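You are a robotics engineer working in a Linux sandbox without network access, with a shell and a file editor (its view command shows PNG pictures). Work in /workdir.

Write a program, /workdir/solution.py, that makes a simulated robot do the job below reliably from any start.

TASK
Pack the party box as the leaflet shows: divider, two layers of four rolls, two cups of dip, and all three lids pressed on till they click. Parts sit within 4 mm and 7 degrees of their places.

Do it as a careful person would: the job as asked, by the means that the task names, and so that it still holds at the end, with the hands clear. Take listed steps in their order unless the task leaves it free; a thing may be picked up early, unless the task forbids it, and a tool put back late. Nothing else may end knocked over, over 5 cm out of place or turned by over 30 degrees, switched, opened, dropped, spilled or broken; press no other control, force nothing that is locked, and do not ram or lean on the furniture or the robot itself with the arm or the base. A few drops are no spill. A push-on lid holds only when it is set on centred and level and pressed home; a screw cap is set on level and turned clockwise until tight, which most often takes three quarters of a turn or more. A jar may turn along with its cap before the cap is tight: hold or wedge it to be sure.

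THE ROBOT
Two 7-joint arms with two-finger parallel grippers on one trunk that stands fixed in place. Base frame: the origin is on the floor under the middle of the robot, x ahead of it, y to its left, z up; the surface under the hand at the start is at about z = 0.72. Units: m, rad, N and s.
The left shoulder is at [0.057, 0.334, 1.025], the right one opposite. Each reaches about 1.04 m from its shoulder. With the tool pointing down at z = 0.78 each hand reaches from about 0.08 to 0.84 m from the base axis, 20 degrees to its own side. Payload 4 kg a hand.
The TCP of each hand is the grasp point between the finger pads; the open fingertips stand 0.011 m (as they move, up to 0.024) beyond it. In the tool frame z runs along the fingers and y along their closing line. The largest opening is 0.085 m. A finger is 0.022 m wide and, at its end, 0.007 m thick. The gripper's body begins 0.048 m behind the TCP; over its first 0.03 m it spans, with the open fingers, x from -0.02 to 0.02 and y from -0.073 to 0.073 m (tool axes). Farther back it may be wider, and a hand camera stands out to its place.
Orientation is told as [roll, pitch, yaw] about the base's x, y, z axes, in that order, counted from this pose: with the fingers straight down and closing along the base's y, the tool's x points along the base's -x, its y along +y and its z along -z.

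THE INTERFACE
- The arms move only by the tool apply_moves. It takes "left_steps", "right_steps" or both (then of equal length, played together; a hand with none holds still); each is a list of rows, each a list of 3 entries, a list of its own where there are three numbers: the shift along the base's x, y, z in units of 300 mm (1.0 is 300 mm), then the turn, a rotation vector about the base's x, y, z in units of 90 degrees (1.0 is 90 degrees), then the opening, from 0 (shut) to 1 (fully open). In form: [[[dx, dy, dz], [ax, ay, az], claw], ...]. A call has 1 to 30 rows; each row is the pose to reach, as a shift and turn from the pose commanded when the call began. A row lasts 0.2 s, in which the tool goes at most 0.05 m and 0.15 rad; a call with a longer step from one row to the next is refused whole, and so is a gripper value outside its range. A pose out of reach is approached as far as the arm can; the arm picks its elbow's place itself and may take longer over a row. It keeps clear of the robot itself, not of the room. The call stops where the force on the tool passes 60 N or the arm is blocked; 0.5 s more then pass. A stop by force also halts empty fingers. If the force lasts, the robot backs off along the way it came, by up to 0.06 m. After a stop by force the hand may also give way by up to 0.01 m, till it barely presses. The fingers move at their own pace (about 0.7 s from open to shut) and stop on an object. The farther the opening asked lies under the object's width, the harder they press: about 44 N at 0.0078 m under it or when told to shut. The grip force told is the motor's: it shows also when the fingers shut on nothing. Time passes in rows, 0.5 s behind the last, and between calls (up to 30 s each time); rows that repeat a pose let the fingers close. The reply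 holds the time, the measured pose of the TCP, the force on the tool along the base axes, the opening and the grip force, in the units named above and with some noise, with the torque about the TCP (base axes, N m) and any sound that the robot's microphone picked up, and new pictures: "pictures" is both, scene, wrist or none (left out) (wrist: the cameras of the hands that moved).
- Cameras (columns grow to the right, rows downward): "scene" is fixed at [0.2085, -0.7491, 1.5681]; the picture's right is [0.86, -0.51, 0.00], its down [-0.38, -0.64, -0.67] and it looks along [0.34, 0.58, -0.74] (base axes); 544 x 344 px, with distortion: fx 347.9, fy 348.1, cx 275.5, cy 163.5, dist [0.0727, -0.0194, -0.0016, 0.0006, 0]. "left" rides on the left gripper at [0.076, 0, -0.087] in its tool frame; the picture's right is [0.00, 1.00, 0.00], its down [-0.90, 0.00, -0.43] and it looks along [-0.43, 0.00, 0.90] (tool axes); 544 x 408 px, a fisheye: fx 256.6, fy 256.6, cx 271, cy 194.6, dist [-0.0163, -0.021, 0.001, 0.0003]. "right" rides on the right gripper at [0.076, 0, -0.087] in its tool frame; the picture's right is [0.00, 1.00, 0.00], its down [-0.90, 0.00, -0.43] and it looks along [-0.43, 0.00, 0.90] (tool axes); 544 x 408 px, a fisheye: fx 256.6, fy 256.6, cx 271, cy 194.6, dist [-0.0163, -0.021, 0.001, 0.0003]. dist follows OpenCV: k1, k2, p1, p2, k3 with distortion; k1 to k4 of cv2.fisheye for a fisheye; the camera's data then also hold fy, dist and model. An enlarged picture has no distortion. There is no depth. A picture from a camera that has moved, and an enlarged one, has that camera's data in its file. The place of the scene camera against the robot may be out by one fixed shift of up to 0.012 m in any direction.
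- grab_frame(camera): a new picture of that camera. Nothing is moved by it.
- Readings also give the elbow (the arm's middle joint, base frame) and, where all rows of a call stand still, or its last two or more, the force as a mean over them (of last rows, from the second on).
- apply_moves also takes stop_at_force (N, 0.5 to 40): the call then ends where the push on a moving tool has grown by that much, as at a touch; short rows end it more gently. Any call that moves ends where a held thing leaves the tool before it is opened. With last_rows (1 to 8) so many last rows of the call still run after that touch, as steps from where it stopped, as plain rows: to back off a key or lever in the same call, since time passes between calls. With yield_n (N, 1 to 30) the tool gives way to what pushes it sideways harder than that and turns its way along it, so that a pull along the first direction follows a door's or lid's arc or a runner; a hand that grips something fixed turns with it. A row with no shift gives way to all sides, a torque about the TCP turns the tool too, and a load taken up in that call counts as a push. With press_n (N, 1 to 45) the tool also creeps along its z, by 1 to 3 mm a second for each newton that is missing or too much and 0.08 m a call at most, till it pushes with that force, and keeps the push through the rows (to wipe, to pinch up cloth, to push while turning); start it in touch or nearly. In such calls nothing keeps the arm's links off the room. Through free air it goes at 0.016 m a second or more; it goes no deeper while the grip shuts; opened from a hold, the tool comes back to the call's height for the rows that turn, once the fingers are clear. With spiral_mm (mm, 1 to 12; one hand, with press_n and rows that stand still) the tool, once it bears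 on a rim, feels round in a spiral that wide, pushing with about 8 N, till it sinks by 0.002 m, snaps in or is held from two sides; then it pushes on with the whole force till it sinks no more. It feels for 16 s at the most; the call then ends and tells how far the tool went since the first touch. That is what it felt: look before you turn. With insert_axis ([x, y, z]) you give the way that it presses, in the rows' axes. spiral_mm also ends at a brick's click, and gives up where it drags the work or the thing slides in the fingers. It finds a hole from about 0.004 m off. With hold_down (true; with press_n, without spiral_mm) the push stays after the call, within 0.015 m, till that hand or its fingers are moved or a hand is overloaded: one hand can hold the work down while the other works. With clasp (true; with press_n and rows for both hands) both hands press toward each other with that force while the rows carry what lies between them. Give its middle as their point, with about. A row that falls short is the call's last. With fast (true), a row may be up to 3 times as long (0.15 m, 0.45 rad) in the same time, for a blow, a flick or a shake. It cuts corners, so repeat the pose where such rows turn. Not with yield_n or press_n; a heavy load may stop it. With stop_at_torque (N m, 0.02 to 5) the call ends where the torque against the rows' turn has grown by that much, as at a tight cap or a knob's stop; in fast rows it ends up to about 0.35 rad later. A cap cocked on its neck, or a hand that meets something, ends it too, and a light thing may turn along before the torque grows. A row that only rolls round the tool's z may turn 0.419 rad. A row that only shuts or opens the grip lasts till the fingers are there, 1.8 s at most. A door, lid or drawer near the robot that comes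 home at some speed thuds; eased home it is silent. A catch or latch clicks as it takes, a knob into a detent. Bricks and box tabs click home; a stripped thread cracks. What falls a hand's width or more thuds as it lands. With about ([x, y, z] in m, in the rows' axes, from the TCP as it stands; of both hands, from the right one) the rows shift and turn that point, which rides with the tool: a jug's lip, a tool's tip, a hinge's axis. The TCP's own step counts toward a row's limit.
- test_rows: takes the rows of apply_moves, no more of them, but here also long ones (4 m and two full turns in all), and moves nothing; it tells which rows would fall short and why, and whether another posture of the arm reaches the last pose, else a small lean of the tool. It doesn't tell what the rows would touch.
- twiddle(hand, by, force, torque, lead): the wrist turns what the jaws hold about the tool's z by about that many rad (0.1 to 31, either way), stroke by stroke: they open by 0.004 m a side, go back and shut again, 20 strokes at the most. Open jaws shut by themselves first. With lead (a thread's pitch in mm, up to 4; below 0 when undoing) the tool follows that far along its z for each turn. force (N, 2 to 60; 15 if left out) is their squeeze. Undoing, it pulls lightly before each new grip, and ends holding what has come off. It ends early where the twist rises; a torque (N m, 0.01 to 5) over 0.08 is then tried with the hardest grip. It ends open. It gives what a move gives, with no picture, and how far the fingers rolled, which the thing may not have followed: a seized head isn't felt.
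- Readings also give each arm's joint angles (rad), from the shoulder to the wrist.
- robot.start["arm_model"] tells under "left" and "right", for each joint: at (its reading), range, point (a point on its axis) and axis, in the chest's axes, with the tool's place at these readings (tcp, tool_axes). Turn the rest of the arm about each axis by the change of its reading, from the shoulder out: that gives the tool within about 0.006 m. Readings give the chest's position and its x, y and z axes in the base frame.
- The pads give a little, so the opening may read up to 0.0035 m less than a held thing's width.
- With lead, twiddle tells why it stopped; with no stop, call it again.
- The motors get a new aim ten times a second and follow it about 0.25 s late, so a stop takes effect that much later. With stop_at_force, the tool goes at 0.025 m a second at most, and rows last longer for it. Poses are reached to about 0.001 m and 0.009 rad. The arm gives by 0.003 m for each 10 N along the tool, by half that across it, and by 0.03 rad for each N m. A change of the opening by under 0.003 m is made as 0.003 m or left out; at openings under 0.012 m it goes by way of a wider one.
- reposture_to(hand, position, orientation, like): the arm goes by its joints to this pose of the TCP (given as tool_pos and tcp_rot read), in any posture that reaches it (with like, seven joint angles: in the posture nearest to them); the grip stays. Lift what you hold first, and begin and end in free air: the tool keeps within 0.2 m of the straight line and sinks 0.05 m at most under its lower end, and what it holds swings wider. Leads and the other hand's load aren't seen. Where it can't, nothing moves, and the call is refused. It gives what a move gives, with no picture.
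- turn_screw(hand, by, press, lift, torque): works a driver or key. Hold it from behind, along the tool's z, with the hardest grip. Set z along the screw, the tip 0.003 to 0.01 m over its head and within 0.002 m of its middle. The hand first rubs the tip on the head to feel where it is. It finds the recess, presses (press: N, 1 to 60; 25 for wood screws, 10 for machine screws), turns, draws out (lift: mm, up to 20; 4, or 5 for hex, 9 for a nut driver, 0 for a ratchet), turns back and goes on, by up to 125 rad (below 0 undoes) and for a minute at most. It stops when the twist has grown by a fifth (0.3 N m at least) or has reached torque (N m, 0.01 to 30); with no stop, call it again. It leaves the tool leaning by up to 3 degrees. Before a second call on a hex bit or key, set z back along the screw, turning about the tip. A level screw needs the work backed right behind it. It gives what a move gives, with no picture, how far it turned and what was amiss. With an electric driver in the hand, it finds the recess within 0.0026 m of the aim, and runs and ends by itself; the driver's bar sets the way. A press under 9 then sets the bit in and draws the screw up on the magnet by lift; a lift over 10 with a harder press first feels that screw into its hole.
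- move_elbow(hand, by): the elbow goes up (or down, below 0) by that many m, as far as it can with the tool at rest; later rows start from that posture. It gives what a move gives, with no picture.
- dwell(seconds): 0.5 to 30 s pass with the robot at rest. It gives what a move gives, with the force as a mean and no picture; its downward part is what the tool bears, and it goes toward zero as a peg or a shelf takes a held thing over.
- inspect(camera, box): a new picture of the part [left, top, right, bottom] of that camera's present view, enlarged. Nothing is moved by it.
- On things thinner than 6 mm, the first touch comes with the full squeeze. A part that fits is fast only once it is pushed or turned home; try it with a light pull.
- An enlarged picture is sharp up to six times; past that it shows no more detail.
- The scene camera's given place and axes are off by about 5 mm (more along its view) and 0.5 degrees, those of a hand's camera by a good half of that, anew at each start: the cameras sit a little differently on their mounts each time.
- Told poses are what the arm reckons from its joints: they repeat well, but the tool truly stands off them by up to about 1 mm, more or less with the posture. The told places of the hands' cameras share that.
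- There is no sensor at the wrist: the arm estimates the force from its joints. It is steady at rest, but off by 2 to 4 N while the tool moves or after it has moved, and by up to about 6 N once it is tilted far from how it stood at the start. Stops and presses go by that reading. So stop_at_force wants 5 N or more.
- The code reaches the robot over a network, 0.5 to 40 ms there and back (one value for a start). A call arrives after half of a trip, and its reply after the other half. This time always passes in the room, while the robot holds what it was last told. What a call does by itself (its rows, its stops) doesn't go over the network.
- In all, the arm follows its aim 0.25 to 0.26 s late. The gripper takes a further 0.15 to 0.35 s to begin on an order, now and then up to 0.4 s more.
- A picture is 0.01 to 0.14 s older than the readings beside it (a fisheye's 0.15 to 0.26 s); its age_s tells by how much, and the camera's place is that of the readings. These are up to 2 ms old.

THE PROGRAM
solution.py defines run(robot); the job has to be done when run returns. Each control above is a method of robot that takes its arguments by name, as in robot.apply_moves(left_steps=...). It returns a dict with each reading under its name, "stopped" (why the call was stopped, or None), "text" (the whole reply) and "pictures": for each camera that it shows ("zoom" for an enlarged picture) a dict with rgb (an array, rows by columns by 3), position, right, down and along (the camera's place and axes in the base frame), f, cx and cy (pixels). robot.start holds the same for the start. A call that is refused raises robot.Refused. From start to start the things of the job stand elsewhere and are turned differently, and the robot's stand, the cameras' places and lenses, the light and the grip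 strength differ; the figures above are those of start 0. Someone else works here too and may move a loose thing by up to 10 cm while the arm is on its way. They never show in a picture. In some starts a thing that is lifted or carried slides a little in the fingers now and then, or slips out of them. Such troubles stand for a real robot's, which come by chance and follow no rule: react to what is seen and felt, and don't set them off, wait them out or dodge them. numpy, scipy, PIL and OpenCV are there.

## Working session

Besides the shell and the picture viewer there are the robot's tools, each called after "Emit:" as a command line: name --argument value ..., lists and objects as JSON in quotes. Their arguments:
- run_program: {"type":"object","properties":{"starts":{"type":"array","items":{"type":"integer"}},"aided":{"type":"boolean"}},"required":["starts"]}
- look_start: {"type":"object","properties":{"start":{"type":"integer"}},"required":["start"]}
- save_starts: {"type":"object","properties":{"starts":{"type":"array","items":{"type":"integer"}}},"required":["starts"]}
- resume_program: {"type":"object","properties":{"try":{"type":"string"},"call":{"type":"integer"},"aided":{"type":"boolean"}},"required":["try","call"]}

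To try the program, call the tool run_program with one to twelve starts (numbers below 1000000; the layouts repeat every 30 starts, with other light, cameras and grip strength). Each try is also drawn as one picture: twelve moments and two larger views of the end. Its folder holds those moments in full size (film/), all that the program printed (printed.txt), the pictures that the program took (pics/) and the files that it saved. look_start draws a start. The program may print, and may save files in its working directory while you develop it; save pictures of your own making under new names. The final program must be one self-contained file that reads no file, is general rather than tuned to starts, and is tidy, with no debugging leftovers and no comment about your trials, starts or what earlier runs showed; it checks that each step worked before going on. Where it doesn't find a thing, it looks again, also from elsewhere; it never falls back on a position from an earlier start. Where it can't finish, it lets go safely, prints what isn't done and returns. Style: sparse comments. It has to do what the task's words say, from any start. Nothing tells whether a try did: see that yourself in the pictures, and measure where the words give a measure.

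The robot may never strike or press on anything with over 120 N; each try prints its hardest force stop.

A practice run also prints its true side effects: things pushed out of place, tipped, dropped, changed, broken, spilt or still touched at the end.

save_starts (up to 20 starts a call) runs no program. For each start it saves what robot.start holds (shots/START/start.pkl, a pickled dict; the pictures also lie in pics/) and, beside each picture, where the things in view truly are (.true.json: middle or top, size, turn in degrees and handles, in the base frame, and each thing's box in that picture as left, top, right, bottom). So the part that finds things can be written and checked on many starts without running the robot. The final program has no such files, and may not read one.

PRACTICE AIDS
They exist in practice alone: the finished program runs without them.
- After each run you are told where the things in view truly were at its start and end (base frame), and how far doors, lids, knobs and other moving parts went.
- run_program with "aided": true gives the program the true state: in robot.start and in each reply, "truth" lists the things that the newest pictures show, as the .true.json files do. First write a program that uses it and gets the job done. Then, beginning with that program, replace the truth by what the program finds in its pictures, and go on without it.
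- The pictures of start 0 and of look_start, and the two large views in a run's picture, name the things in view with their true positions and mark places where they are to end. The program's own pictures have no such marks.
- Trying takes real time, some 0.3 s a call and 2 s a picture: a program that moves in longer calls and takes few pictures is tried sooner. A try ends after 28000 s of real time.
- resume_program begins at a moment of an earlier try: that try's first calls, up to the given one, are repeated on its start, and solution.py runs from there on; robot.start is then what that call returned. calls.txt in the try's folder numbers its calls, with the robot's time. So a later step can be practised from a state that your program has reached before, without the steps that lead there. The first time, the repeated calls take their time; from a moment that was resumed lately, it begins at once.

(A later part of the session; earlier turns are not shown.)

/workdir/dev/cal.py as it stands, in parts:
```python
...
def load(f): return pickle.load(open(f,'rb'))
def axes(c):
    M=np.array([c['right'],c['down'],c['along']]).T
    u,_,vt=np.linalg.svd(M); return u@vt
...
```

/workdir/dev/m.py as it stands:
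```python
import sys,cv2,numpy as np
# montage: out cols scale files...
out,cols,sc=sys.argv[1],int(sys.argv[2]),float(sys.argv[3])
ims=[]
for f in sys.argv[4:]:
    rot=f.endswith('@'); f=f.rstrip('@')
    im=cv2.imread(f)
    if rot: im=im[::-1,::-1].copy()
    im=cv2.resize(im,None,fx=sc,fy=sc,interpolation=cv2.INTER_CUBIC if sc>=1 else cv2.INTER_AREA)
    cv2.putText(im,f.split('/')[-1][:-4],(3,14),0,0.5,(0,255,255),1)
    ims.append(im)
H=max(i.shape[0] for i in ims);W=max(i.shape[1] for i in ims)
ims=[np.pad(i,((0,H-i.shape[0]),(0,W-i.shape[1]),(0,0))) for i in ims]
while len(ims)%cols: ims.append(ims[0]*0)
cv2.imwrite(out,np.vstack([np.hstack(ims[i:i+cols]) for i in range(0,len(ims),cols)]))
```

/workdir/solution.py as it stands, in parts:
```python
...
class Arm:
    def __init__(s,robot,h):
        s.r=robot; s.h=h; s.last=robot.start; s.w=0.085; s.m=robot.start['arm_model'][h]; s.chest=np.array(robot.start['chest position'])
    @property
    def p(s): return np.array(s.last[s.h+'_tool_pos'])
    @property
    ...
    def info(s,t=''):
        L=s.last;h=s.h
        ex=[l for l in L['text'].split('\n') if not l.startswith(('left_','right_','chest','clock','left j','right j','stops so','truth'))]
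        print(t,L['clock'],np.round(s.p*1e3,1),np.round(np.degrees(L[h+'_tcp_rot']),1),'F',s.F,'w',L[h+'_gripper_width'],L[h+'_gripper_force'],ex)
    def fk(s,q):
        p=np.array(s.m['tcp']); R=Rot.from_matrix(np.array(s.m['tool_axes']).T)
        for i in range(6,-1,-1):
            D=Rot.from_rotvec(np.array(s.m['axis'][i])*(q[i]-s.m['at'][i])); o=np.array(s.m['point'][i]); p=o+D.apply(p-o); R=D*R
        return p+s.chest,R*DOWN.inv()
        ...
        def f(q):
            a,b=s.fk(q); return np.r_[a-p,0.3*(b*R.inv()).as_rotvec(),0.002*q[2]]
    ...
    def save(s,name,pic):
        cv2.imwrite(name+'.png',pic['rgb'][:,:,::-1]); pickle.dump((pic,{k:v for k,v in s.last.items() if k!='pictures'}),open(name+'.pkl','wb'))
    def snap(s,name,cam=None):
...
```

```bash
mkdir -p /workdir/dev/src; cd /workdir/dev/src; cat > 1core.py <<'E'
"""Packs the party box in the leaflet's order, measuring everything with the hand cameras."""
import cv2
import numpy as np
from scipy.ndimage import gaussian_filter1d, map_coordinates
from scipy.optimize import least_squares
from scipy.spatial.transform import Rotation as Rot

MM = 0.001
DEG = np.pi / 180
X, Y, Z = np.eye(3)

FULL = 85.3 * MM
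WRIST = 0.309
REACH = 0.72
CAMERA = np.array([0.076, 0, -0.087])
DOWN = Rot.from_euler('y', np.pi)


class Trouble(Exception):
    pass


def unit(v):
    return v / np.linalg.norm(v, axis=-1, keepdims=True)


def heading(angle):
    return np.array([np.cos(angle), np.sin(angle), 0])


def wrap(angle, period=np.pi):
    return (angle + period / 2) % period - period / 2


def level(point, z):
    return np.array([point[0], point[1], z])


def apart(a, b):
    return np.hypot(a[0] - b[0], a[1] - b[1])


def tips(opening):
    """How far the fingertips stand beyond the TCP."""
    return np.sqrt(0.0575 ** 2 - (0.037 - (FULL - opening) / 2) ** 2) - 0.033


def turned(yaw, lean=(0, 0, 0)):
    return Rot.from_rotvec(lean) * Rot.from_rotvec(yaw * Z)


def closing_along(angle, near=np.pi):
    """The yaw nearest to `near` at which the fingers close along this heading."""
    return near + wrap(angle - np.pi / 2 - near)


class Pose:
    """Place of a thing: x, y, z, yaw and a small lean about the base's x and y."""

    def __init__(self, at, yaw=0.0, lean=(0.0, 0.0)):
        self.v = np.r_[at, yaw, lean].astype(float)
        self.at, self.yaw = self.v[:3], self.v[3]
        self.rot = turned(yaw, (*lean, 0))
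        self.lean = np.hypot(*lean)
        self.score = 0.0

    @classmethod
    def of(cls, at, rot):
        up = rot.apply(Z)
        axis = np.cross(Z, up)
        lean = axis * np.arccos(np.clip(up[2], -1, 1)) / max(np.linalg.norm(axis), 1e-12)
        return cls(at, (Rot.from_rotvec(-lean) * rot).as_rotvec()[2], lean[:2])

    def __call__(self, local):
        return self.at + self.rot.apply(local)

    def local(self, point):
        return self.rot.inv().apply(point - self.at)


class View:
    """A picture with its camera, corrected for the way the camera sits on its mount."""

    def __init__(self, picture, arm):
        self.picture = picture
        self.rgb = picture['rgb'].astype(np.float32)
        u, _, vt = np.linalg.svd(np.array([picture['right'], picture['down'], picture['along']]).T)
        self.told_axes = u @ vt
        self.focal = np.array([picture['f'], picture.get('fy', picture['f'])])
        self.centre = np.array([picture['cx'], picture['cy']]) - 0.5
        self.fisheye = picture.get('model') == 'fisheye'
        self.tcp, self.tool, self.opening = arm.pos, arm.rot * DOWN, arm.width
        self.mount(arm.mount)

    def mount(self, error):
        self.eye = self.picture['position'] + self.told_axes @ error[:3]
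        self.axes = self.told_axes @ Rot.from_rotvec(error[3:]).as_matrix()

    def project(self, points):
        c = (points - self.eye) @ self.axes
        if not self.fisheye:
            return c[..., :2] / np.maximum(c[..., 2:], 1e-6) * self.focal + self.centre
        r = np.maximum(np.linalg.norm(c[..., :2], axis=-1, keepdims=True), 1e-9)
        t = np.arctan2(r, c[..., 2:])
        return c[..., :2] / r * t * np.polyval(np.r_[self.picture['dist'][::-1], 1], t * t) * self.focal + self.centre

    def sees(self, points):
        """Whether points lie in the picture and not behind the hand."""
        uv = self.project(points)
        rows, cols = self.rgb.shape[:2]
        ok = (uv > 3).all(-1) & (uv[..., 0] < cols - 4) & (uv[..., 1] < rows - 4)
        ok &= unit(points - self.eye) @ self.axes[:, 2] > np.cos(60 * DEG)
        to_tool = self.tool.as_matrix()
        eye = (self.eye - self.tcp) @ to_tool
        ray = (points - self.eye) @ to_tool + 1e-9
        w, t = self.opening / 2, tips(self.opening)
        blocks = [((-0.04, -0.045, -0.3), (0.038, 0.045, -0.06)), ((-0.022, -0.075, -0.08), (0.022, 0.075, t - 0.062))]
        for s in (-1, 1):
            blocks += [((-0.0125, s * (w - 0.001), t - 0.042), (0.0125, s * (w + 0.015), t + 0.001)),
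                       ((-0.02, s * min(w, 0.02), t - 0.07), (0.02, s * (w + 0.036), t - 0.038))]
        for low, high in blocks:
            a, b = (low - eye) / ray, (high - eye) / ray
            enter, leave = np.minimum(a, b).max(-1), np.maximum(a, b).min(-1)
            ok &= ~((enter < leave) & (enter < 1) & (leave > 0))
        return ok

    def sample(self, image, points):
        uv = self.project(points)
        return map_coordinates(image, [uv[..., 1], uv[..., 0]], order=1, mode='nearest')


class Arm:
    def __init__(self, robot, side):
        self.robot, self.side, self.reply = robot, side, robot.start
        self.model = robot.start['arm_model'][side]
        self.chest = np.array(robot.start['chest position'])
        self.shoulder = self.chest + self.model['point'][1]
        self.mount = np.zeros(6)
        self.opening = FULL

    def read(self, name):
        return np.array(self.reply[f'{self.side}_{name}'])

    pos = property(lambda self: self.read('tool_pos'))
    rot = property(lambda self: Rot.from_euler('xyz', self.read('tcp_rot')))
    width = property(lambda self: float(self.read('gripper_width')))
    squeeze = property(lambda self: float(self.read('gripper_force')))

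    def tool_at(self, joints):
        p, r = np.array(self.model['tcp']), Rot.from_matrix(np.array(self.model['tool_axes']).T)
        for i in range(6, -1, -1):
            turn = Rot.from_rotvec(np.array(self.model['axis'][i]) * (joints[i] - self.model['at'][i]))
            p, r = self.model['point'][i] + turn.apply(p - self.model['point'][i]), turn * r
        return p + self.chest, r * DOWN.inv()

    def stretch(self, p, r):
        return np.linalg.norm(p + WRIST * r.apply(Z) - self.shoulder)

    def posture(self, p, r):
        """Goes to a pose with the elbow up and the wrist in the middle of its range."""
        def miss(joints):
            a, b = self.tool_at(joints)
            return np.r_[a - p, 0.3 * (b * r.inv()).as_rotvec(), 0.002 * joints[2]]
        like = least_squares(miss, [0, 0.6, 0, 1.4, 0, 1.1, 0]).x
        self.reply = self.robot.reposture_to(hand=self.side, position=[float(a) for a in p],
                                             orientation=r.as_euler('xyz').tolist(), like=like.tolist())

    def play(self, rows, **options):
        """Plays (shift, turn) rows; tells why they were stopped, if they were."""
        claw = float(np.clip(self.opening / FULL, 0, 1))
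        steps = [[(np.asarray(d) / 0.3).tolist(), (np.asarray(t) / (np.pi / 2)).tolist(), claw] for d, t in rows]
        self.reply = self.robot.apply_moves(**{self.side + '_steps': steps}, **options)
        return self.reply['stopped']

    def shift(self, by, turn=(0, 0, 0), step=0.035, hold=0, **options):
        by, turn = np.asarray(by, float), np.asarray(turn, float)
        count = int(max(1, np.ceil(np.linalg.norm(by) / step), np.ceil(np.linalg.norm(turn) / 0.14)))
        while count:
            part = min(count, 30 - hold)
            rows = [(by * (i + 1) / count, turn * (i + 1) / count) for i in range(part)]
            by, turn, count = by - rows[-1][0], turn - rows[-1][1], count - part
            stopped = self.play(rows + rows[-1:] * (0 if count else hold), **options)
            if stopped:
                return stopped
        return None

    def go(self, p, r=None, **options):
        if r is None:
            return self.shift(p - self.pos, **options)
        return self.shift(p - self.pos, (r * self.rot.inv()).as_rotvec(), **options)

    def settle(self, p, r, within=0.3 * MM):
        for _ in range(6):
            if np.linalg.norm(p - self.pos) < within and (r * self.rot.inv()).magnitude() < within * 10:
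                return None
            stopped = self.go(p, r, hold=1)
            if stopped:
                return stopped
        return None

    def wait(self, rows=1, **options):
        return self.play([(np.zeros(3), np.zeros(3))] * rows, **options)

    def grip(self, opening):
        self.opening = opening
        self.wait()

    def view(self):
        return View(self.robot.grab_frame(camera=self.side)['pictures'][self.side], self)

    def zoom(self, wide, points):
        """An enlarged picture of these points, from the pose at which `wide` was taken."""
        uv = wide.project(points)
        middle, half = (uv.min(0) + uv.max(0)) / 2, max(np.ptp(uv, axis=0).max() / 2, 20)
        size = np.array(wide.rgb.shape[1::-1]) - 1
        box = np.r_[np.clip(middle - half, 0, size - 20), np.clip(middle + half, 20, size)]
        return View(self.robot.inspect(camera=self.side, box=[int(a) for a in box])['pictures']['zoom'], self)
E
cat > 2fit.py <<'E'


# Outlines are arrays of rows: point, outward direction, and width (0: a bright side ends here, else a bright line).

def line(a, b, outward, width=0.0, step=3 * MM):
    a, b = np.array(a, float), np.array(b, float)
    t = np.linspace(0, 1, int(np.linalg.norm(b - a) / step) + 2)[:, None]
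    return np.c_[a + t * (b - a), np.tile(np.r_[outward, unit(b - a), width], (len(t), 1))]


def rectangle(length, breadth, z, width=0.0, corner=8 * MM):
    a, b = length / 2, breadth / 2
    sides = [line((corner - a, s * b, z), (a - corner, s * b, z), s * Y, width) for s in (-1, 1)]
    return np.vstack(sides + [line((s * a, corner - b, z), (s * a, b - corner, z), s * X, width) for s in (-1, 1)])


def circle(radius, z, width=0.0, count=72):
    out = np.array([heading(a) for a in np.arange(count) * 2 * np.pi / count])
    return np.c_[radius * out + z * Z, out, np.cross(Z, out), np.full(count, width)]


def trace(view, image, points, outward, along, widths, reach):
    """How far out each edge is found from where it is expected, and how strong it is."""
    pixel = np.median(np.linalg.norm(points - view.eye, axis=1)) / view.focal[0]
    d = pixel / 3
    margin = widths.max() / 2 + 4 * pixel
    offsets = np.arange(-int((reach + margin) / d), int((reach + margin) / d) + 1) * d
    spread = np.linspace(-1.2 * MM, 1.2 * MM, 5)
    grid = (points[:, None, None] + outward[:, None, None] * offsets[:, None, None]
            + along[:, None, None] * spread[:, None])
    slope = gaussian_filter1d(view.sample(image, grid).mean(2), 2.0, axis=1, order=1) * 3
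    n, k = np.arange(len(points))[:, None], np.arange(len(offsets))
    half = np.where(widths > 0, np.maximum(np.round(widths / 2 / d), 3), 0).astype(int)[:, None]
    falls = np.maximum(-slope[n, np.clip(k + half, 0, k[-1])], 0)
    rises = np.maximum(slope[n, np.clip(k - half, 0, k[-1])], 0)
    strength = np.where(half > 0, np.sqrt(rises * falls), falls) * (np.abs(offsets) <= reach)
    best = strength.argmax(1)[:, None]

    def peak(curve, near):
        window = np.clip(near + np.arange(-2, 3), 1, k[-1] - 1)
        i = np.take_along_axis(window, curve[n, window].argmax(1)[:, None], 1)
        a, b, c = curve[n, i - 1], curve[n, i], curve[n, i + 1]
        return (offsets[i] + d * np.clip((a - c) / np.minimum(2 * (a - 2 * b + c), -1e-9), -1, 1))[:, 0]

    outer = peak(-slope, best + half)
    return np.where(widths > 0, (outer + peak(slope, best - half)) / 2, outer), strength[n, best][:, 0]


def fit(views, shape, pose, free='xya', reaches=(5, 2.5, 1.2, 0.8), mount=None):
    """Moves an outline onto the edges in the views; a given camera mount is refined in place with it.

    `free` names what may change: x, y, z, a (yaw), l (lean). The pose's score is the share of edges met.
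    """
    index = [i for i, name in enumerate('xyzall') if name in free]
    images = [shape.tone(view.rgb) for view in views]
    values = pose.v.copy()

    def posed(x):
        values[index] = x[:len(index)]
        if mount is not None:
            mount[:] = x[len(index):]
            for view in views:
                view.mount(mount)
        return Pose(values[:3], values[3], values[4:])

    for reach in reaches:
        found, expected = [], 0
        for view, image in zip(views, images):
            edges = shape.outline(pose.local(view.eye))
            edges = edges[view.sees(pose(edges[:, :3]))]
            expected += len(edges)
            if len(edges) < 8:
                continue
            points, outward, along = pose(edges[:, :3]), pose.rot.apply(edges[:, 3:6]), pose.rot.apply(edges[:, 6:9])
            offset, strength = trace(view, image, points, outward, along, edges[:, 9], reach * MM)
            points = points + outward * offset[:, None]
            uv = view.project(points)
            normal = (view.project(points + along * MM) - uv)[:, ::-1] * (1, -1)
            normal /= ((view.project(points + outward * MM) - uv) * normal).sum(1, keepdims=True) + 1e-9
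            keep = strength > shape.contrast
            found.append((view, edges[keep, :3], uv[keep], normal[keep]))
        if sum(len(f[1]) for f in found) < 12:
            return Pose(pose.at, pose.yaw, pose.v[4:])

        def misses(x):
            trial = posed(x)
            return np.concatenate([((v.project(trial(p)) - uv) * normal).sum(1) for v, p, uv, normal in found])

        start = np.r_[pose.v[index], mount if mount is not None else []]
        result = least_squares(misses, start, loss='cauchy', f_scale=max(0.15, reach / 5), x_scale=MM, max_nfev=25)
        pose = posed(result.x)
    pose.score = (np.abs(result.fun) < shape.slack).sum() / expected
    pose.misses = result.fun
    return pose


def paleness(rgb):
    return rgb[..., 1:].mean(-1)


class Box:
    """Origin in the middle of the rim, x toward the rolls' end."""
    tone, contrast, slack = staticmethod(paleness), 2.0, 0.5

    @staticmethod
    def outline(eye):
        return rectangle(203.2 * MM, 123.2 * MM, 0, 2 * MM)
E
cat > ../dbg.py <<'E'


import pickle, time
_n = [0]
def keep(view, name):
    _n[0] += 1
    name = f'{_n[0]:03d}_{name}'
    cv2.imwrite(name + '.png', view.picture['rgb'][:, :, ::-1])
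    pickle.dump(dict(picture=view.picture, tcp=view.tcp, tool=view.tool.as_quat(), opening=view.opening, mount=getattr(view,'used',None), truth=getattr(view,'truth',None)), open(name + '.pkl', 'wb'))
def _view(self, name='v'):
    o = self.robot.grab_frame(camera=self.side); v = View(o['pictures'][self.side], self); v.truth = o.get('truth'); v.used = self.mount.copy(); keep(v, self.side[0] + '_' + name); return v
Arm.view = _view
_zoom = Arm.zoom
def _z(self, wide, points, name='z'):
    v = _zoom(self, wide, points); v.truth = wide.truth; v.used = self.mount.copy(); keep(v, self.side[0] + '_' + name); return v
Arm.zoom = _z
def info(a, t=''):
    L = a.reply; h = a.side
    ex = [l for l in L['text'].split('\n') if not l.startswith(('left_', 'right_', 'chest', 'clock', 'left j', 'right j', 'stops so', 'truth'))]
    print(t, L['clock'], np.round(a.pos * 1e3, 1), np.round(np.degrees(L[h + '_tcp_rot']), 1), 'F', np.array(L.get(h + '_mean force', L[h + '_wrist_force'])), 'w', L[h + '_gripper_width'], L[h + '_gripper_force'], ex)
def P(p): return f'[{p.at[0]*1e3:.2f} {p.at[1]*1e3:.2f} {p.at[2]*1e3:.2f} a{p.yaw/DEG:.2f} l{p.v[4]/DEG:.1f},{p.v[5]/DEG:.1f} s{p.score:.2f}]'
def things(v, name): return [t for t in v.truth if name in t['name']]
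def rel(v, box, names):
    for t in v.truth:
        c = box.local(np.array(t['centre']))
        if any(n in t['name'] for n in names) and abs(c[0]) < 0.11 and abs(c[1]) < 0.07:
            print('   ', t['name'], np.round(c * 1e3, 1), 'yaw', round(wrap(t['yaw'] * DEG - box.yaw) / DEG, 1), 'tilt', t['tilt'], t['foot_top_z'])
E
cat > ../exp_common.py <<'E'

def look_from(a, point, yaw, height, ahead=0.03, side=0.0, tilt=np.zeros(3), name='v'):
    for lean in np.arange(0, 46, 3) * DEG:
        r = Rot.from_rotvec(np.cross(Z, unit(level(a.shoulder - point, 0))) * lean) * turned(yaw, tilt)
        p = point + (r * DOWN).apply(np.array([ahead, side, -height]) - CAMERA)
        if a.stretch(p, r) < REACH: break
    a.go(p, r, hold=4)
    return a.view(name)
def calibrate(a):
    v = a.view('survey'); t = things(v, 'box')[0]
    box = Pose(level(t['centre'], 0.782), (t['yaw'] + 180) * DEG)
    vs = [look_from(a, box.at, y * DEG, h, 0.03, s, name='cal') for y, h, s in ((180, .26, .07), (110, .22, 0), (180, .19, -.07), (250, .22, 0), (180, .19, 0))]
    box = fit(vs, Box, box, 'xya', (6, 3, 1.2, 0.8), a.mount)
    print(a.side, 'mount', np.round(a.mount[:3] * 1e3, 2), np.round(a.mount[3:] / DEG, 3), P(box), [P(fit([v], Box, box, 'xyza', (1.2, .8))) for v in vs])
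    return box
def see_box(a, box, name='box'):
    v = look_from(a, box.at, closing_along(box.yaw), 0.19, name=name)
    return fit([v], Box, box, 'xya'), v
E
cd /workdir; cat dev/src/1core.py dev/src/2fit.py dev/dbg.py dev/exp_common.py > solution.py; cat >> solution.py <<'E'

def run(robot):
    L,R=Arm(robot,'left'),Arm(robot,'right')
    L.posture(np.array([0.40,0.3,1.05]),turned(np.pi)); R.posture(np.array([0.47,-0.25,1.05]),turned(np.pi)); R.wait(3)
    box=calibrate(R); a=R
    sgn=1
    for th,depth,w in ((0,3,56.5),(0,10,56.5),(0,19,56.5),(0,28,56.5),(42,3,56.5),(42,19,56.5),(42,28,56.5),(90,19,56.5)):
        w*=MM; sgn=-sgn; V=box.rot.apply(Y)*sgn; U=box.rot.apply(X)
        ang=box.yaw+np.pi/2+th*DEG; r=turned(closing_along(ang,225*DEG)); e=heading(ang)*sgn
        a.opening=w; z=0.782-depth*MM+tips(w); mid=box.at-U*(e@U)*(w/2+0.006)
        ext=max((w/2+7*MM)*np.cos(th*DEG)+11*MM*np.sin(th*DEG),((w/2+12*MM)*np.cos(th*DEG)+7*MM*np.sin(th*DEG))*(depth>6))
        a.go(level(mid,0.86),r); a.go(level(mid,z),r); a.settle(level(mid,z),r)
        end=level(mid+V*(0.0605-ext+0.004),z); a.go(end-V*0.008,r); a.go(end,r,step=0.0015,hold=2); at=a.pos; info(a,'push')
        a.go(level(mid,z),r,step=0.01); a.go(level(mid,0.86),r)
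        new,v=see_box(a,box)
        print('theta',th,'depth',depth,'w',a.width,'moved',np.round(box.local(new.at)*1e3,2),round((new.yaw-box.yaw)/DEG,2),'extent',round(60.5-sgn*new.local(at)[1]*1e3,2),'model',round(ext*1e3,2)); box=new
E
```

```text
(no output)
```

Emit:
run_program --starts '[0]' --aided true

```text
start 0: the program ran to its end; ended at 158 s after 110 calls; force stops 2, the hardest at 63 N; side effects: none; picture: runs/013_start0/film.png
truly, at the start (base frame, m): party box middle [0.577, -0.145, 0.751], turned -84.0 degrees; divider middle [0.505, -0.537, 0.751], turned -90.0 degrees; fluted liner middle [0.668, -0.345, 0.737], turned -90.0 degrees; fried party roll middle [0.667, 0.275, 0.734], turned 0.0 degrees; fried party roll middle [0.667, 0.22, 0.734], turned 0.0 degrees; fried party roll middle [0.667, 0.165, 0.734], turned 0.0 degrees; fried party roll middle [0.667, 0.11, 0.734], turned 0.0 degrees; fluted liner middle [0.668, -0.495, 0.737], turned -90.0 degrees; fried party roll middle [0.56, 0.275, 0.734], turned 0.0 degrees; fried party roll middle [0.56, 0.22, 0.734], turned 0.0 degrees; fried party roll middle [0.56, 0.165, 0.734], turned 0.0 degrees; fried party roll middle [0.56, 0.11, 0.734], turned 0.0 degrees; dip cup middle [0.468, 0.269, 0.742], turned -90.0 degrees; dip cup middle [0.468, 0.196, 0.742], turned -90.0 degrees; cup lid middle [0.468, 0.123, 0.728], turned -90.0 degrees; cup lid middle [0.468, 0.05, 0.728], turned -90.0 degrees
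truly, at the end (base frame, m): party box middle [0.688, -0.129, 0.751], turned -80.0 degrees; divider middle [0.505, -0.537, 0.751], turned -90.0 degrees; fluted liner middle [0.668, -0.345, 0.737], turned -90.0 degrees; fried party roll middle [0.667, 0.275, 0.734], turned 0.0 degrees; fried party roll middle [0.667, 0.22, 0.734], turned 0.0 degrees; fried party roll middle [0.667, 0.165, 0.734], turned 0.0 degrees; fried party roll middle [0.667, 0.11, 0.734], turned 0.0 degrees; fluted liner middle [0.668, -0.495, 0.737], turned -90.0 degrees; fried party roll middle [0.56, 0.275, 0.734], turned 0.0 degrees; fried party roll middle [0.56, 0.22, 0.734], turned 0.0 degrees; fried party roll middle [0.56, 0.165, 0.734], turned 0.0 degrees; fried party roll middle [0.56, 0.11, 0.734], turned 0.0 degrees; dip cup middle [0.468, 0.269, 0.742], turned -90.0 degrees; dip cup middle [0.468, 0.196, 0.742], turned -90.0 degrees; cup lid middle [0.468, 0.123, 0.728], turned -90.0 degrees; cup lid middle [0.468, 0.05, 0.728], turned -90.0 degrees
right mount [1.19 0.28 2.23] [ 0.018 -0.004  0.022] [577.36 -146.32 782.00 a96.25 l0.0,0.0 s0.95] ['[577.36 -145.86 781.48 a96.30 l0.0,0.0 s1.00]', '[577.36 -146.35 782.00 a96.24 l0.0,0.0 s1.00]', '[577.44 -146.51 782.41 a96.25 l0.0,0.0 s1.00]', '[577.37 -146.37 781.91 a96.22 l0.0,0.0 s1.00]', '[577.31 -146.32 781.92 a96.25 l0.0,0.0 s0.99]']
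push 39.8 [ 606.  -143.9  799.3] [  0.1   0.  -83.8] F [ 0.27  3.32 -0.25] w 0.0565 0.1 []
theta 0 depth 3 w 0.0565 moved [4.95 1.91 0.  ] -0.3 extent 29.83 model 35.25
push 53.7 [ 549.7 -143.7  790.6] [ -0.1  -0.1 -84.2] F [-0.7   1.07  2.82] w 0.0565 0.9 []
theta 0 depth 10 w 0.056 moved [-0.36 -0.64  0.  ] 0.15 extent 34.55 model 40.25
push 73.1 [ 600.  -139.7  782.9] [ -0.5  -0.1 -83.7] F [-3.31  0.92  4.22] w 0.0595 2.2 []
theta 0 depth 19 w 0.0568 moved [-3.17 -3.77  0.  ] 0.47 extent 39.76 model 40.25
push 92.3 [ 555.5 -147.5  773.7] [ -0.1  -0.2 -83.5] F [-1.3   1.8  -0.27] w 0.0568 0.1 []
theta 0 depth 28 w 0.0568 moved [-0.28  1.44  0.  ] -0.01 extent 37.59 model 40.25
push 109.0 [ 611.8 -164.   798.8] [1.000e-01 0.000e+00 1.388e+02] F [-0.92  1.81 -1.61] w 0.0568 0.1 []
theta 42 depth 3 w 0.0568 moved [-2.17 -2.29  0.  ] 1.29 extent 32.12 model 33.56
push 125.2 [ 548.5 -128.   783.5] [-2.000e-01  1.000e-01  1.401e+02] F [-0.66  1.4  -0.8 ] w 0.0568 0.0 []
theta 42 depth 19 w 0.0568 moved [1.69 1.37 0.  ] 3.48 extent 33.81 model 34.6
push 141.5 [ 613.1 -161.9  773.5] [ -0.2   0.  143.5] F [-2.4   3.37  0.25] w 0.0568 0.2 []
theta 42 depth 28 w 0.0568 moved [ 0.11 -1.54  0.  ] -4.38 extent 30.38 model 34.6
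push 153.4 [ 523.2 -117.7  782.5] [   0.    -0.4 -173.4] F [-0.62  0.64 -0.92] w 0.0573 0.1 []
theta 90 depth 19 w 0.0573 moved [-1.23  0.11  0.  ] -1.1 extent 6.16 model 11.0
```

```bash
cd /workdir; python3 dev/m.py pics/m.png 5 0.6 runs/013_start0/0*.png; cat runs/013_start0/calls.txt | sed -n 14,32p | tr '\n' ';'; python3 - <<'E'
import pickle,glob
for f in sorted(glob.glob('runs/013_start0/0*.pkl')):
    d=pickle.load(open(f,'rb')); print(f[-14:],[(t['centre'],t['yaw']) for t in d['truth'] if 'box' in t['name']])
E
```

```text
14 31.8 s grab_frame;15 35.1 s apply_moves;16 36.0 s apply_moves;17 36.9 s apply_moves;18 37.6 s apply_moves;19 39.8 s apply_moves;20 41.0 s apply_moves;21 42.0 s apply_moves;22 45.7 s apply_moves;23 45.7 s grab_frame;24 48.7 s apply_moves;25 49.6 s apply_moves;26 50.6 s apply_moves;27 51.3 s apply_moves;28 53.7 s apply_moves;29 54.8 s apply_moves;30 55.7 s apply_moves;31 59.4 s apply_moves;32 59.5 s grab_frame;1_r_survey.pkl [([0.577, -0.145, 0.751], -84.0)]
/002_r_cal.pkl [([0.577, -0.145, 0.751], -84.0)]
/003_r_cal.pkl [([0.577, -0.145, 0.751], -84.0)]
/004_r_cal.pkl [([0.577, -0.145, 0.751], -84.0)]
/005_r_cal.pkl [([0.577, -0.145, 0.751], -84.0)]
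/006_r_cal.pkl [([0.577, -0.145, 0.751], -84.0)]
/007_r_box.pkl [([0.601, -0.137, 0.751], -84.0)]
/008_r_box.pkl [([0.598, -0.138, 0.751], -84.0)]
/009_r_box.pkl [([0.65, -0.135, 0.751], -84.0)]
/010_r_box.pkl [([0.643, -0.136, 0.751], -83.0)]
/011_r_box.pkl [([0.651, -0.134, 0.751], -80.0)]
/012_r_box.pkl [([0.63, -0.131, 0.751], -74.0)]
/013_r_box.pkl [([0.647, -0.126, 0.751], -69.0)]
/014_r_box.pkl [([0.688, -0.129, 0.751], -80.0)]
```

View /workdir/pics/m.png

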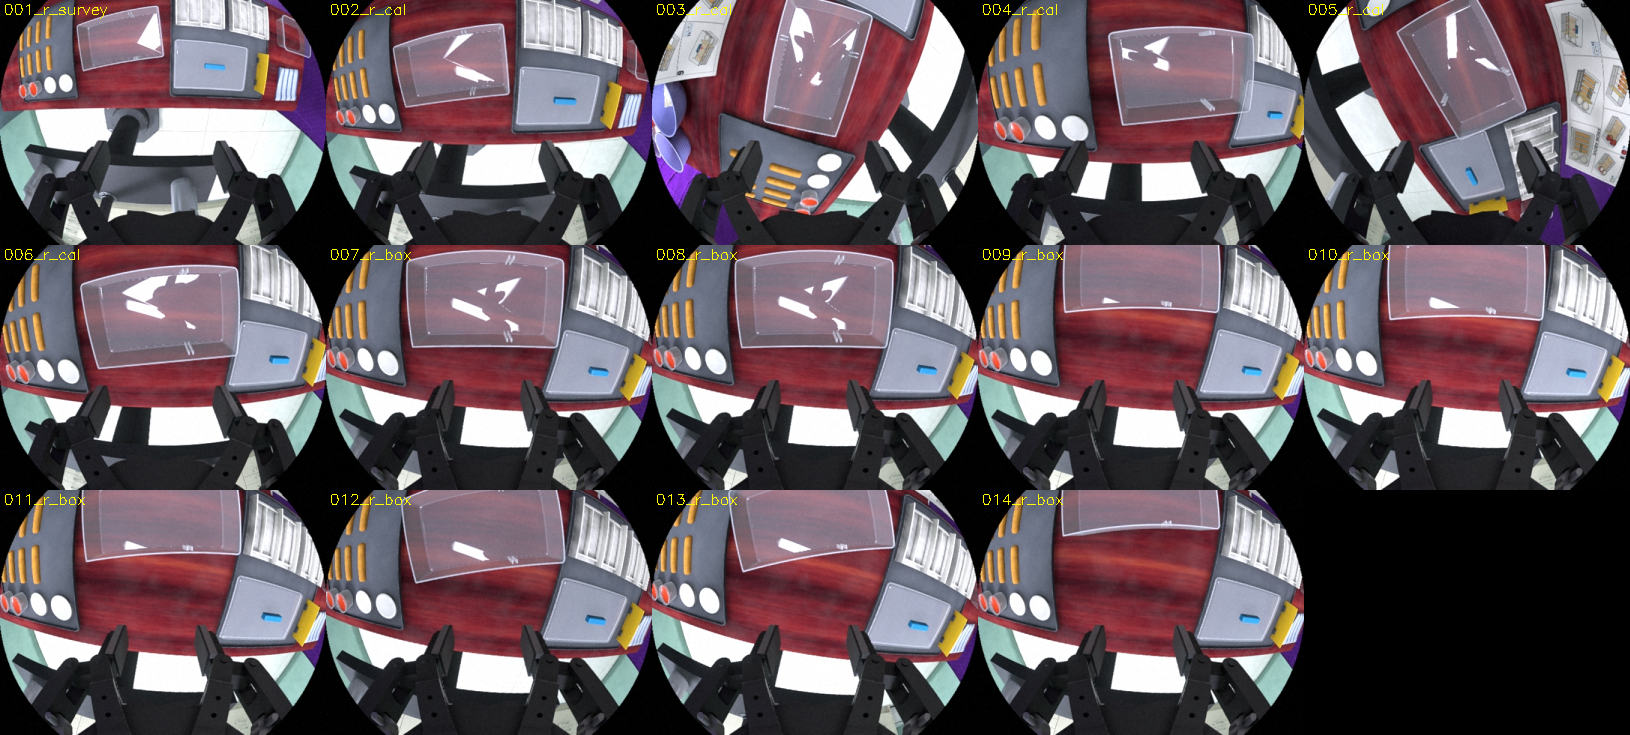

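```bash
cd /workdir; cat > dev/off.py <<'E'
import pickle,glob,types,os,sys,time
src=''.join(open(f).read() for f in sorted(glob.glob('/workdir/dev/src/[1-3]*.py')))
exec(compile(src,'src','exec'),globals())
def load(f,mount=None):
    d=pickle.load(open(f,'rb'))
    a=types.SimpleNamespace(pos=d['tcp'],rot=Rot.from_quat(d['tool'])*DOWN.inv(),width=d['opening'],mount=d['mount'] if mount is None else mount)
    v=View(d['picture'],a); v.truth=d['truth']; v.name=os.path.basename(f)[:-4]; return v
def P(p): return f'[{p.at[0]*1e3:.2f} {p.at[1]*1e3:.2f} {p.at[2]*1e3:.2f} a{p.yaw/DEG:.2f} l{p.v[4]/DEG:.1f},{p.v[5]/DEG:.1f} s{p.score:.2f}]'
def things(v, name): return [t for t in v.truth if name in t['name']]
def draw(v,shape,pose,sc=2,im=None):
    if im is None: im=cv2.resize(v.picture['rgb'][:,:,::-1],None,fx=sc,fy=sc,interpolation=cv2.INTER_CUBIC)
    e=shape.outline(pose.local(v.eye)); p=pose(e[:,:3]); ok=v.sees(p)
    for (a,b),k in zip((v.project(p)+0.5)*sc-0.5,ok):
        if abs(a)+abs(b)<1e4: cv2.circle(im,(int(a*8),int(b*8)),8,(0,255,0) if k else (255,0,255),-1,cv2.LINE_AA,3)
    return im
def sheet(ims,cols=3,out='/workdir/pics/m.png',sc=1):
    ims=[cv2.resize(i,None,fx=sc,fy=sc,interpolation=cv2.INTER_AREA) for i in ims]
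    H=max(i.shape[0] for i in ims);W=max(i.shape[1] for i in ims)
    ims=[np.pad(i,((0,H-i.shape[0]),(0,W-i.shape[1]),(0,0))) for i in ims]
    while len(ims)%cols: ims.append(ims[0]*0)
    cv2.imwrite(out,np.vstack([np.hstack(ims[i:i+cols]) for i in range(0,len(ims),cols)]))
E
cat > /tmp/t.py <<'E'
exec(open('/workdir/dev/off.py').read())
for m0 in (np.zeros(6),np.load('dev/x006.npy')):
  for free in ('xya','xyza'):
    m=m0.copy(); vs=[load(f,m) for f in sorted(glob.glob('runs/013_start0/*cal.pkl'))]
    b=Pose([.577,-.145,.782],96*DEG); t=time.time()
    b=fit(vs,Box,b,free,(6,3,1.2,.8),m); print(np.round(m[:3]*1e3,2),np.round(m[3:]/DEG,3),P(b),np.median(abs(b.misses)),time.time()-t)
    print([P(fit([v],Box,b,'xyza',(1.2,.8))) for v in vs])
E
python3 /tmp/t.py
```

```text
[1.19 0.28 2.23] [ 0.018 -0.004  0.022] [577.36 -146.32 782.00 a96.25 l0.0,0.0 s0.95] 0.07894085759452964 0.22072720527648926
['[577.36 -145.86 781.48 a96.30 l0.0,0.0 s1.00]', '[577.36 -146.35 782.00 a96.24 l0.0,0.0 s1.00]', '[577.44 -146.51 782.41 a96.25 l0.0,0.0 s1.00]', '[577.37 -146.37 781.91 a96.22 l0.0,0.0 s1.00]', '[577.31 -146.32 781.92 a96.25 l0.0,0.0 s0.99]']
[ 1.2   1.43 -0.18] [ 0.019 -0.003  0.014] [577.36 -146.33 784.66 a96.26 l0.0,0.0 s0.95] 0.07864201605706916 0.2305917739868164
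['[577.34 -145.85 784.15 a96.30 l0.0,0.0 s1.00]', '[577.35 -146.35 784.67 a96.25 l0.0,0.0 s1.00]', '[577.43 -146.51 785.07 a96.26 l0.0,0.0 s1.00]', '[577.36 -146.36 784.58 a96.23 l0.0,0.0 s1.00]', '[577.31 -146.32 784.59 a96.26 l0.0,0.0 s0.99]']
[1.19 0.28 2.23] [ 0.018 -0.004  0.022] [577.36 -146.32 782.00 a96.25 l0.0,0.0 s0.95] 0.07894066109939327 0.21221089363098145
['[577.36 -145.86 781.48 a96.30 l0.0,0.0 s1.00]', '[577.36 -146.35 782.00 a96.24 l0.0,0.0 s1.00]', '[577.44 -146.51 782.41 a96.25 l0.0,0.0 s1.00]', '[577.37 -146.37 781.91 a96.22 l0.0,0.0 s1.00]', '[577.31 -146.32 781.92 a96.25 l0.0,0.0 s0.99]']
[ 1.2   1.43 -0.18] [ 0.019 -0.003  0.014] [577.36 -146.33 784.66 a96.26 l0.0,0.0 s0.95] 0.07864200261385401 0.2145857810974121
['[577.34 -145.85 784.15 a96.30 l0.0,0.0 s1.00]', '[577.35 -146.35 784.67 a96.25 l0.0,0.0 s1.00]', '[577.43 -146.51 785.07 a96.26 l0.0,0.0 s1.00]', '[577.36 -146.36 784.58 a96.23 l0.0,0.0 s1.00]', '[577.31 -146.32 784.59 a96.26 l0.0,0.0 s0.99]']
```

```bash
cd /workdir; python3 - <<'E'
s=open('dev/exp_common.py').read()
s=s[:s.index('def see_box')]+'''def true_box(v):
    t = things(v, 'box')[0]
    return Pose(level(t['centre'], 0.782), (t['yaw'] + 180) * DEG)
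def see_box(a, box, name='box'):
    v = look_from(a, box.at, closing_along(box.yaw), 0.19, name=name)
    if apart(true_box(v).at, box.at) > 0.012:
        print('BOX MOVED', P(true_box(v))); return see_box(a, true_box(v), name)
    return fit([v], Box, true_box(v), 'xya'), v
'''
open('dev/exp_common.py','w').write(s)
s=open('solution.py').read(); open('/tmp/run.py','w').write(s[s.index('def run('):])
E
cat dev/src/1core.py dev/src/2fit.py dev/dbg.py dev/exp_common.py /tmp/run.py > solution.py
```

```text
(no output)
```

Emit:
run_program --starts '[0]' --aided true

```text
start 0: the program ran to its end; ended at 170 s after 127 calls; force stops 0; side effects: none; picture: runs/014_start0/film.png
truly, at the start (base frame, m): party box middle [0.577, -0.145, 0.751], turned -84.0 degrees; divider middle [0.505, -0.537, 0.751], turned -90.0 degrees; fluted liner middle [0.668, -0.345, 0.737], turned -90.0 degrees; fried party roll middle [0.667, 0.275, 0.734], turned 0.0 degrees; fried party roll middle [0.667, 0.22, 0.734], turned 0.0 degrees; fried party roll middle [0.667, 0.165, 0.734], turned 0.0 degrees; fried party roll middle [0.667, 0.11, 0.734], turned 0.0 degrees; fluted liner middle [0.668, -0.495, 0.737], turned -90.0 degrees; fried party roll middle [0.56, 0.275, 0.734], turned 0.0 degrees; fried party roll middle [0.56, 0.22, 0.734], turned 0.0 degrees; fried party roll middle [0.56, 0.165, 0.734], turned 0.0 degrees; fried party roll middle [0.56, 0.11, 0.734], turned 0.0 degrees; dip cup middle [0.468, 0.269, 0.742], turned -90.0 degrees; dip cup middle [0.468, 0.196, 0.742], turned -90.0 degrees; cup lid middle [0.468, 0.123, 0.728], turned -90.0 degrees; cup lid middle [0.468, 0.05, 0.728], turned -90.0 degrees
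truly, at the end (base frame, m): party box middle [0.55, -0.147, 0.751], turned -84.0 degrees; divider middle [0.505, -0.537, 0.751], turned -90.0 degrees; fluted liner middle [0.668, -0.345, 0.737], turned -90.0 degrees; fried party roll middle [0.667, 0.275, 0.734], turned 0.0 degrees; fried party roll middle [0.667, 0.22, 0.734], turned 0.0 degrees; fried party roll middle [0.667, 0.165, 0.734], turned 0.0 degrees; fried party roll middle [0.667, 0.11, 0.734], turned 0.0 degrees; fluted liner middle [0.668, -0.495, 0.737], turned -90.0 degrees; fried party roll middle [0.56, 0.275, 0.734], turned 0.0 degrees; fried party roll middle [0.56, 0.22, 0.734], turned 0.0 degrees; fried party roll middle [0.56, 0.165, 0.734], turned 0.0 degrees; fried party roll middle [0.56, 0.11, 0.734], turned 0.0 degrees; dip cup middle [0.468, 0.269, 0.742], turned -90.0 degrees; dip cup middle [0.468, 0.196, 0.742], turned -90.0 degrees; cup lid middle [0.468, 0.123, 0.728], turned -90.0 degrees; cup lid middle [0.468, 0.05, 0.728], turned -90.0 degrees
right mount [1.26 0.19 2.2 ] [-0.001 -0.025  0.035] [577.37 -146.33 782.00 a96.23 l0.0,0.0 s0.94] ['[577.38 -145.85 781.49 a96.28 l0.0,0.0 s1.00]', '[577.36 -146.35 782.01 a96.22 l0.0,0.0 s1.00]', '[577.46 -146.50 782.41 a96.22 l0.0,0.0 s1.00]', '[577.37 -146.39 781.86 a96.18 l0.0,0.0 s0.99]', '[577.29 -146.34 781.89 a96.24 l0.0,0.0 s0.99]']
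push 44.4 [ 606.5 -142.8  800.4] [  0.   -0.2 -83.7] F [-1.5   1.41  0.88] w 0.0565 0.0 []
BOX MOVED [553.00 -147.00 782.00 a96.00 l0.0,0.0 s0.00]
theta 0 depth 3 w 0.0565 moved [ 0.41 24.29  0.  ] 0.02 extent 6.87 model 35.25
push 64.2 [ 529.3 -151.   792.3] [ -0.1   0.1 -83.5] F [-0.83  1.07  1.49] w 0.056 0.2 []
theta 0 depth 10 w 0.0565 moved [-0.18  5.37  0.  ] -0.16 extent 41.86 model 40.25
push 82.6 [ 571.8 -146.7  783.1] [  0.2   0.  -84.2] F [-1.15  1.31 -0.02] w 0.0565 0.0 []
theta 0 depth 19 w 0.0565 moved [-0.24 -6.59  0.  ] 0.26 extent 43.01 model 40.25
push 100.2 [ 530.4 -151.4  774.1] [ -0.2   0.  -83.7] F [-0.25  0.59 -0.51] w 0.0565 0.1 []
theta 0 depth 28 w 0.0565 moved [-0.35  6.05  0.  ] -0.21 extent 42.37 model 40.25
push 118.1 [ 580.8 -168.9  798.4] [1.000e-01 0.000e+00 1.383e+02] F [-1.84  1.74  0.34] w 0.056 0.1 []
theta 42 depth 3 w 0.0565 moved [ 0.56 -4.7   0.  ] -0.26 extent 34.98 model 33.56
push 134.0 [ 521.  -129.1  783. ] [  0.5  -0.2 137.7] F [-1.12  1.4  -1.06] w 0.0565 0.1 []
theta 42 depth 19 w 0.0565 moved [0.13 6.12 0.  ] -0.19 extent 36.64 model 34.6
push 150.3 [ 579.3 -169.8  774.4] [-1.000e-01 -1.000e-01  1.376e+02] F [-1.3   2.22  0.04] w 0.0565 0.2 []
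theta 42 depth 28 w 0.0565 moved [ 0.01 -6.8   0.  ] -0.08 extent 37.13 model 34.6
push 165.8 [ 497.9 -119.   783.3] [ 1.000e-01  0.000e+00 -1.744e+02] F [-0.58  1.02  0.19] w 0.0565 0.0 []
theta 90 depth 19 w 0.0565 moved [0.07 3.54 0.  ] -0.07 extent 11.31 model 11.0
```

```bash
cd /workdir; cat > /tmp/t.py <<'E'
exec(open('/workdir/dev/off.py').read())
def old(f,m,h='right'):
    pic,L=pickle.load(open(f,'rb'))
    a=types.SimpleNamespace(pos=np.array(L[h+'_tool_pos']),rot=Rot.from_euler('xyz',L[h+'_tcp_rot']),width=L[h+'_gripper_width'],mount=m); return View(pic,a)
for suf in ('','_z'):
    m=np.zeros(6); vs=[old(f'runs/006_start0/c{k}{suf}.pkl',m) for k in range(14)]
    b=Pose([.577,-.145,.782],96*DEG)
    b=fit(vs,Box,b,'xyza',(6,3,1.2,.8),m); print(np.round(m[:3]*1e3,2),np.round(m[3:]/DEG,3),P(b),np.median(abs(b.misses)))
    for v in vs: print(np.round(v.eye-b.at,3),np.round(Pose.of(v.tcp,v.tool*DOWN.inv()).v[3:]/DEG),P(fit([v],Box,b,'xyzal',(1.2,.8))))
m=np.zeros(6); vs=[load(f,m) for f in sorted(glob.glob('runs/014_start0/*cal.pkl'))]
b=fit(vs,Box,b,'xya',(6,3,1.2,.8),m); print(np.round(m[:3]*1e3,2),np.round(m[3:]/DEG,3),P(b))
for v in vs: print(P(fit([v],Box,b,'xyzal',(1.2,.8))))
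E
sed -i 's/l{p.v\[4\]\/DEG:.1f},{p.v\[5\]\/DEG:.1f}/l{p.v[4]\/DEG:.2f},{p.v[5]\/DEG:.2f}/' dev/off.py; python3 /tmp/t.py
```

```text
Traceback (most recent call last):
  File "/tmp/t.py", line 6, in <module>
    m=np.zeros(6); vs=[old(f'runs/006_start0/c{k}{suf}.pkl',m) for k in range(14)]
                       ~~~^^^^^^^^^^^^^^^^^^^^^^^^^^^^^^^^^^^^
  File "/tmp/t.py", line 4, in old
    a=types.SimpleNamespace(pos=np.array(L[h+'_tool_pos']),rot=Rot.from_euler('xyz',L[h+'_tcp_rot']),width=L[h+'_gripper_width'],mount=m); return View(pic,a)
                                         ~^^^^^^^^^^^^^^^
KeyError: 'right_tool_pos'
```

```bash
cd /workdir; python3 - <<'E'
s=open('/tmp/t.py').read()
s=s.replace("a=types.SimpleNamespace(pos=np.array(L[h+'_tool_pos']),rot=Rot.from_euler('xyz',L[h+'_tcp_rot']),width=L[h+'_gripper_width'],mount=m); return View(pic,a)",
"r,d,al=[np.array(pic[k]) for k in('right','down','along')]; x=-0.903*d-0.429*al; z=np.cross(x,r); T=Rot.from_matrix(np.array([x,r,z]).T); a=types.SimpleNamespace(pos=pic['position']-T.apply(CAMERA),rot=T*DOWN.inv(),width=0.085,mount=m); return View(pic,a)").replace("for suf in ('','_z'):","for suf in ('',):")
open('/tmp/t.py','w').write(s)
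E
python3 /tmp/t.py
```

```text
[0.23 0.69 2.98] [0.176 0.228 0.129] [577.36 -145.81 781.38 a96.35 l0.00,0.00 s0.94] 0.12365373382455723
[-0.075  0.001  0.203] [-0. -0. -0.] [577.18 -146.15 781.58 a96.26 l-0.05,0.09 s1.00]
[-0.052 -0.052  0.204] [45. -0. -0.] [577.37 -145.69 781.36 a96.33 l-0.05,0.13 s1.00]
[-0.035 -0.065  0.203] [63. -0. -0.] [577.84 -145.69 781.42 a96.39 l-0.24,0.03 s1.00]
[-0.025  0.071  0.203] [-71.  -0.  -0.] [577.45 -145.68 781.52 a96.33 l-0.13,-0.11 s1.00]
[0.032 0.067 0.203] [-116.   -0.   -0.] [577.24 -145.66 781.21 a96.36 l-0.18,-0.13 s1.00]
[0.069 0.024 0.203] [-162.   -0.    0.] [577.16 -145.63 781.14 a96.38 l-0.31,-0.11 s0.99]
[-0.045  0.034  0.153] [-26.  -0.  -0.] [577.35 -145.75 781.50 a96.38 l-0.04,0.03 s1.00]
[-0.045  0.034  0.303] [-27.  -0.  -0.] [577.62 -145.73 780.88 a96.29 l-0.25,0.20 s1.00]
[0.015 0.034 0.203] [-26.  -0.  -0.] [577.22 -145.75 781.45 a96.40 l-0.00,-0.54 s1.00]
[-0.045  0.109  0.203] [-26.  -0.  -0.] [577.49 -145.82 781.25 a96.37 l-0.13,0.00 s0.99]
[-0.045 -0.041  0.204] [-26.  -0.  -0.] [577.31 -145.75 781.61 a96.33 l0.02,0.13 s1.00]
[-0.114  0.034  0.167] [-26.  -0. -25.] [577.35 -145.88 781.45 a96.40 l0.05,0.18 s1.00]
[-0.045 -0.005  0.21 ] [-26.  25.   0.] [577.14 -145.53 781.03 a96.41 l-0.07,0.13 s1.00]
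[-0.045  0.066  0.181] [-26. -25.  -0.] [577.82 -145.67 781.70 a96.31 l-0.13,0.07 s0.99]
[ 1.25 -0.08  2.76] [-0.002 -0.023  0.037] [577.37 -146.33 781.38 a96.22 l0.00,0.00 s0.95]
[577.45 -145.91 780.78 a96.26 l0.16,0.24 s1.00]
[577.33 -146.45 781.38 a96.21 l0.12,-0.11 s1.00]
[577.47 -146.41 781.68 a96.24 l-0.18,0.08 s1.00]
[577.41 -146.21 781.19 a96.21 l-0.27,0.17 s0.98]
[577.26 -146.34 781.29 a96.24 l-0.00,-0.11 s0.99]
```

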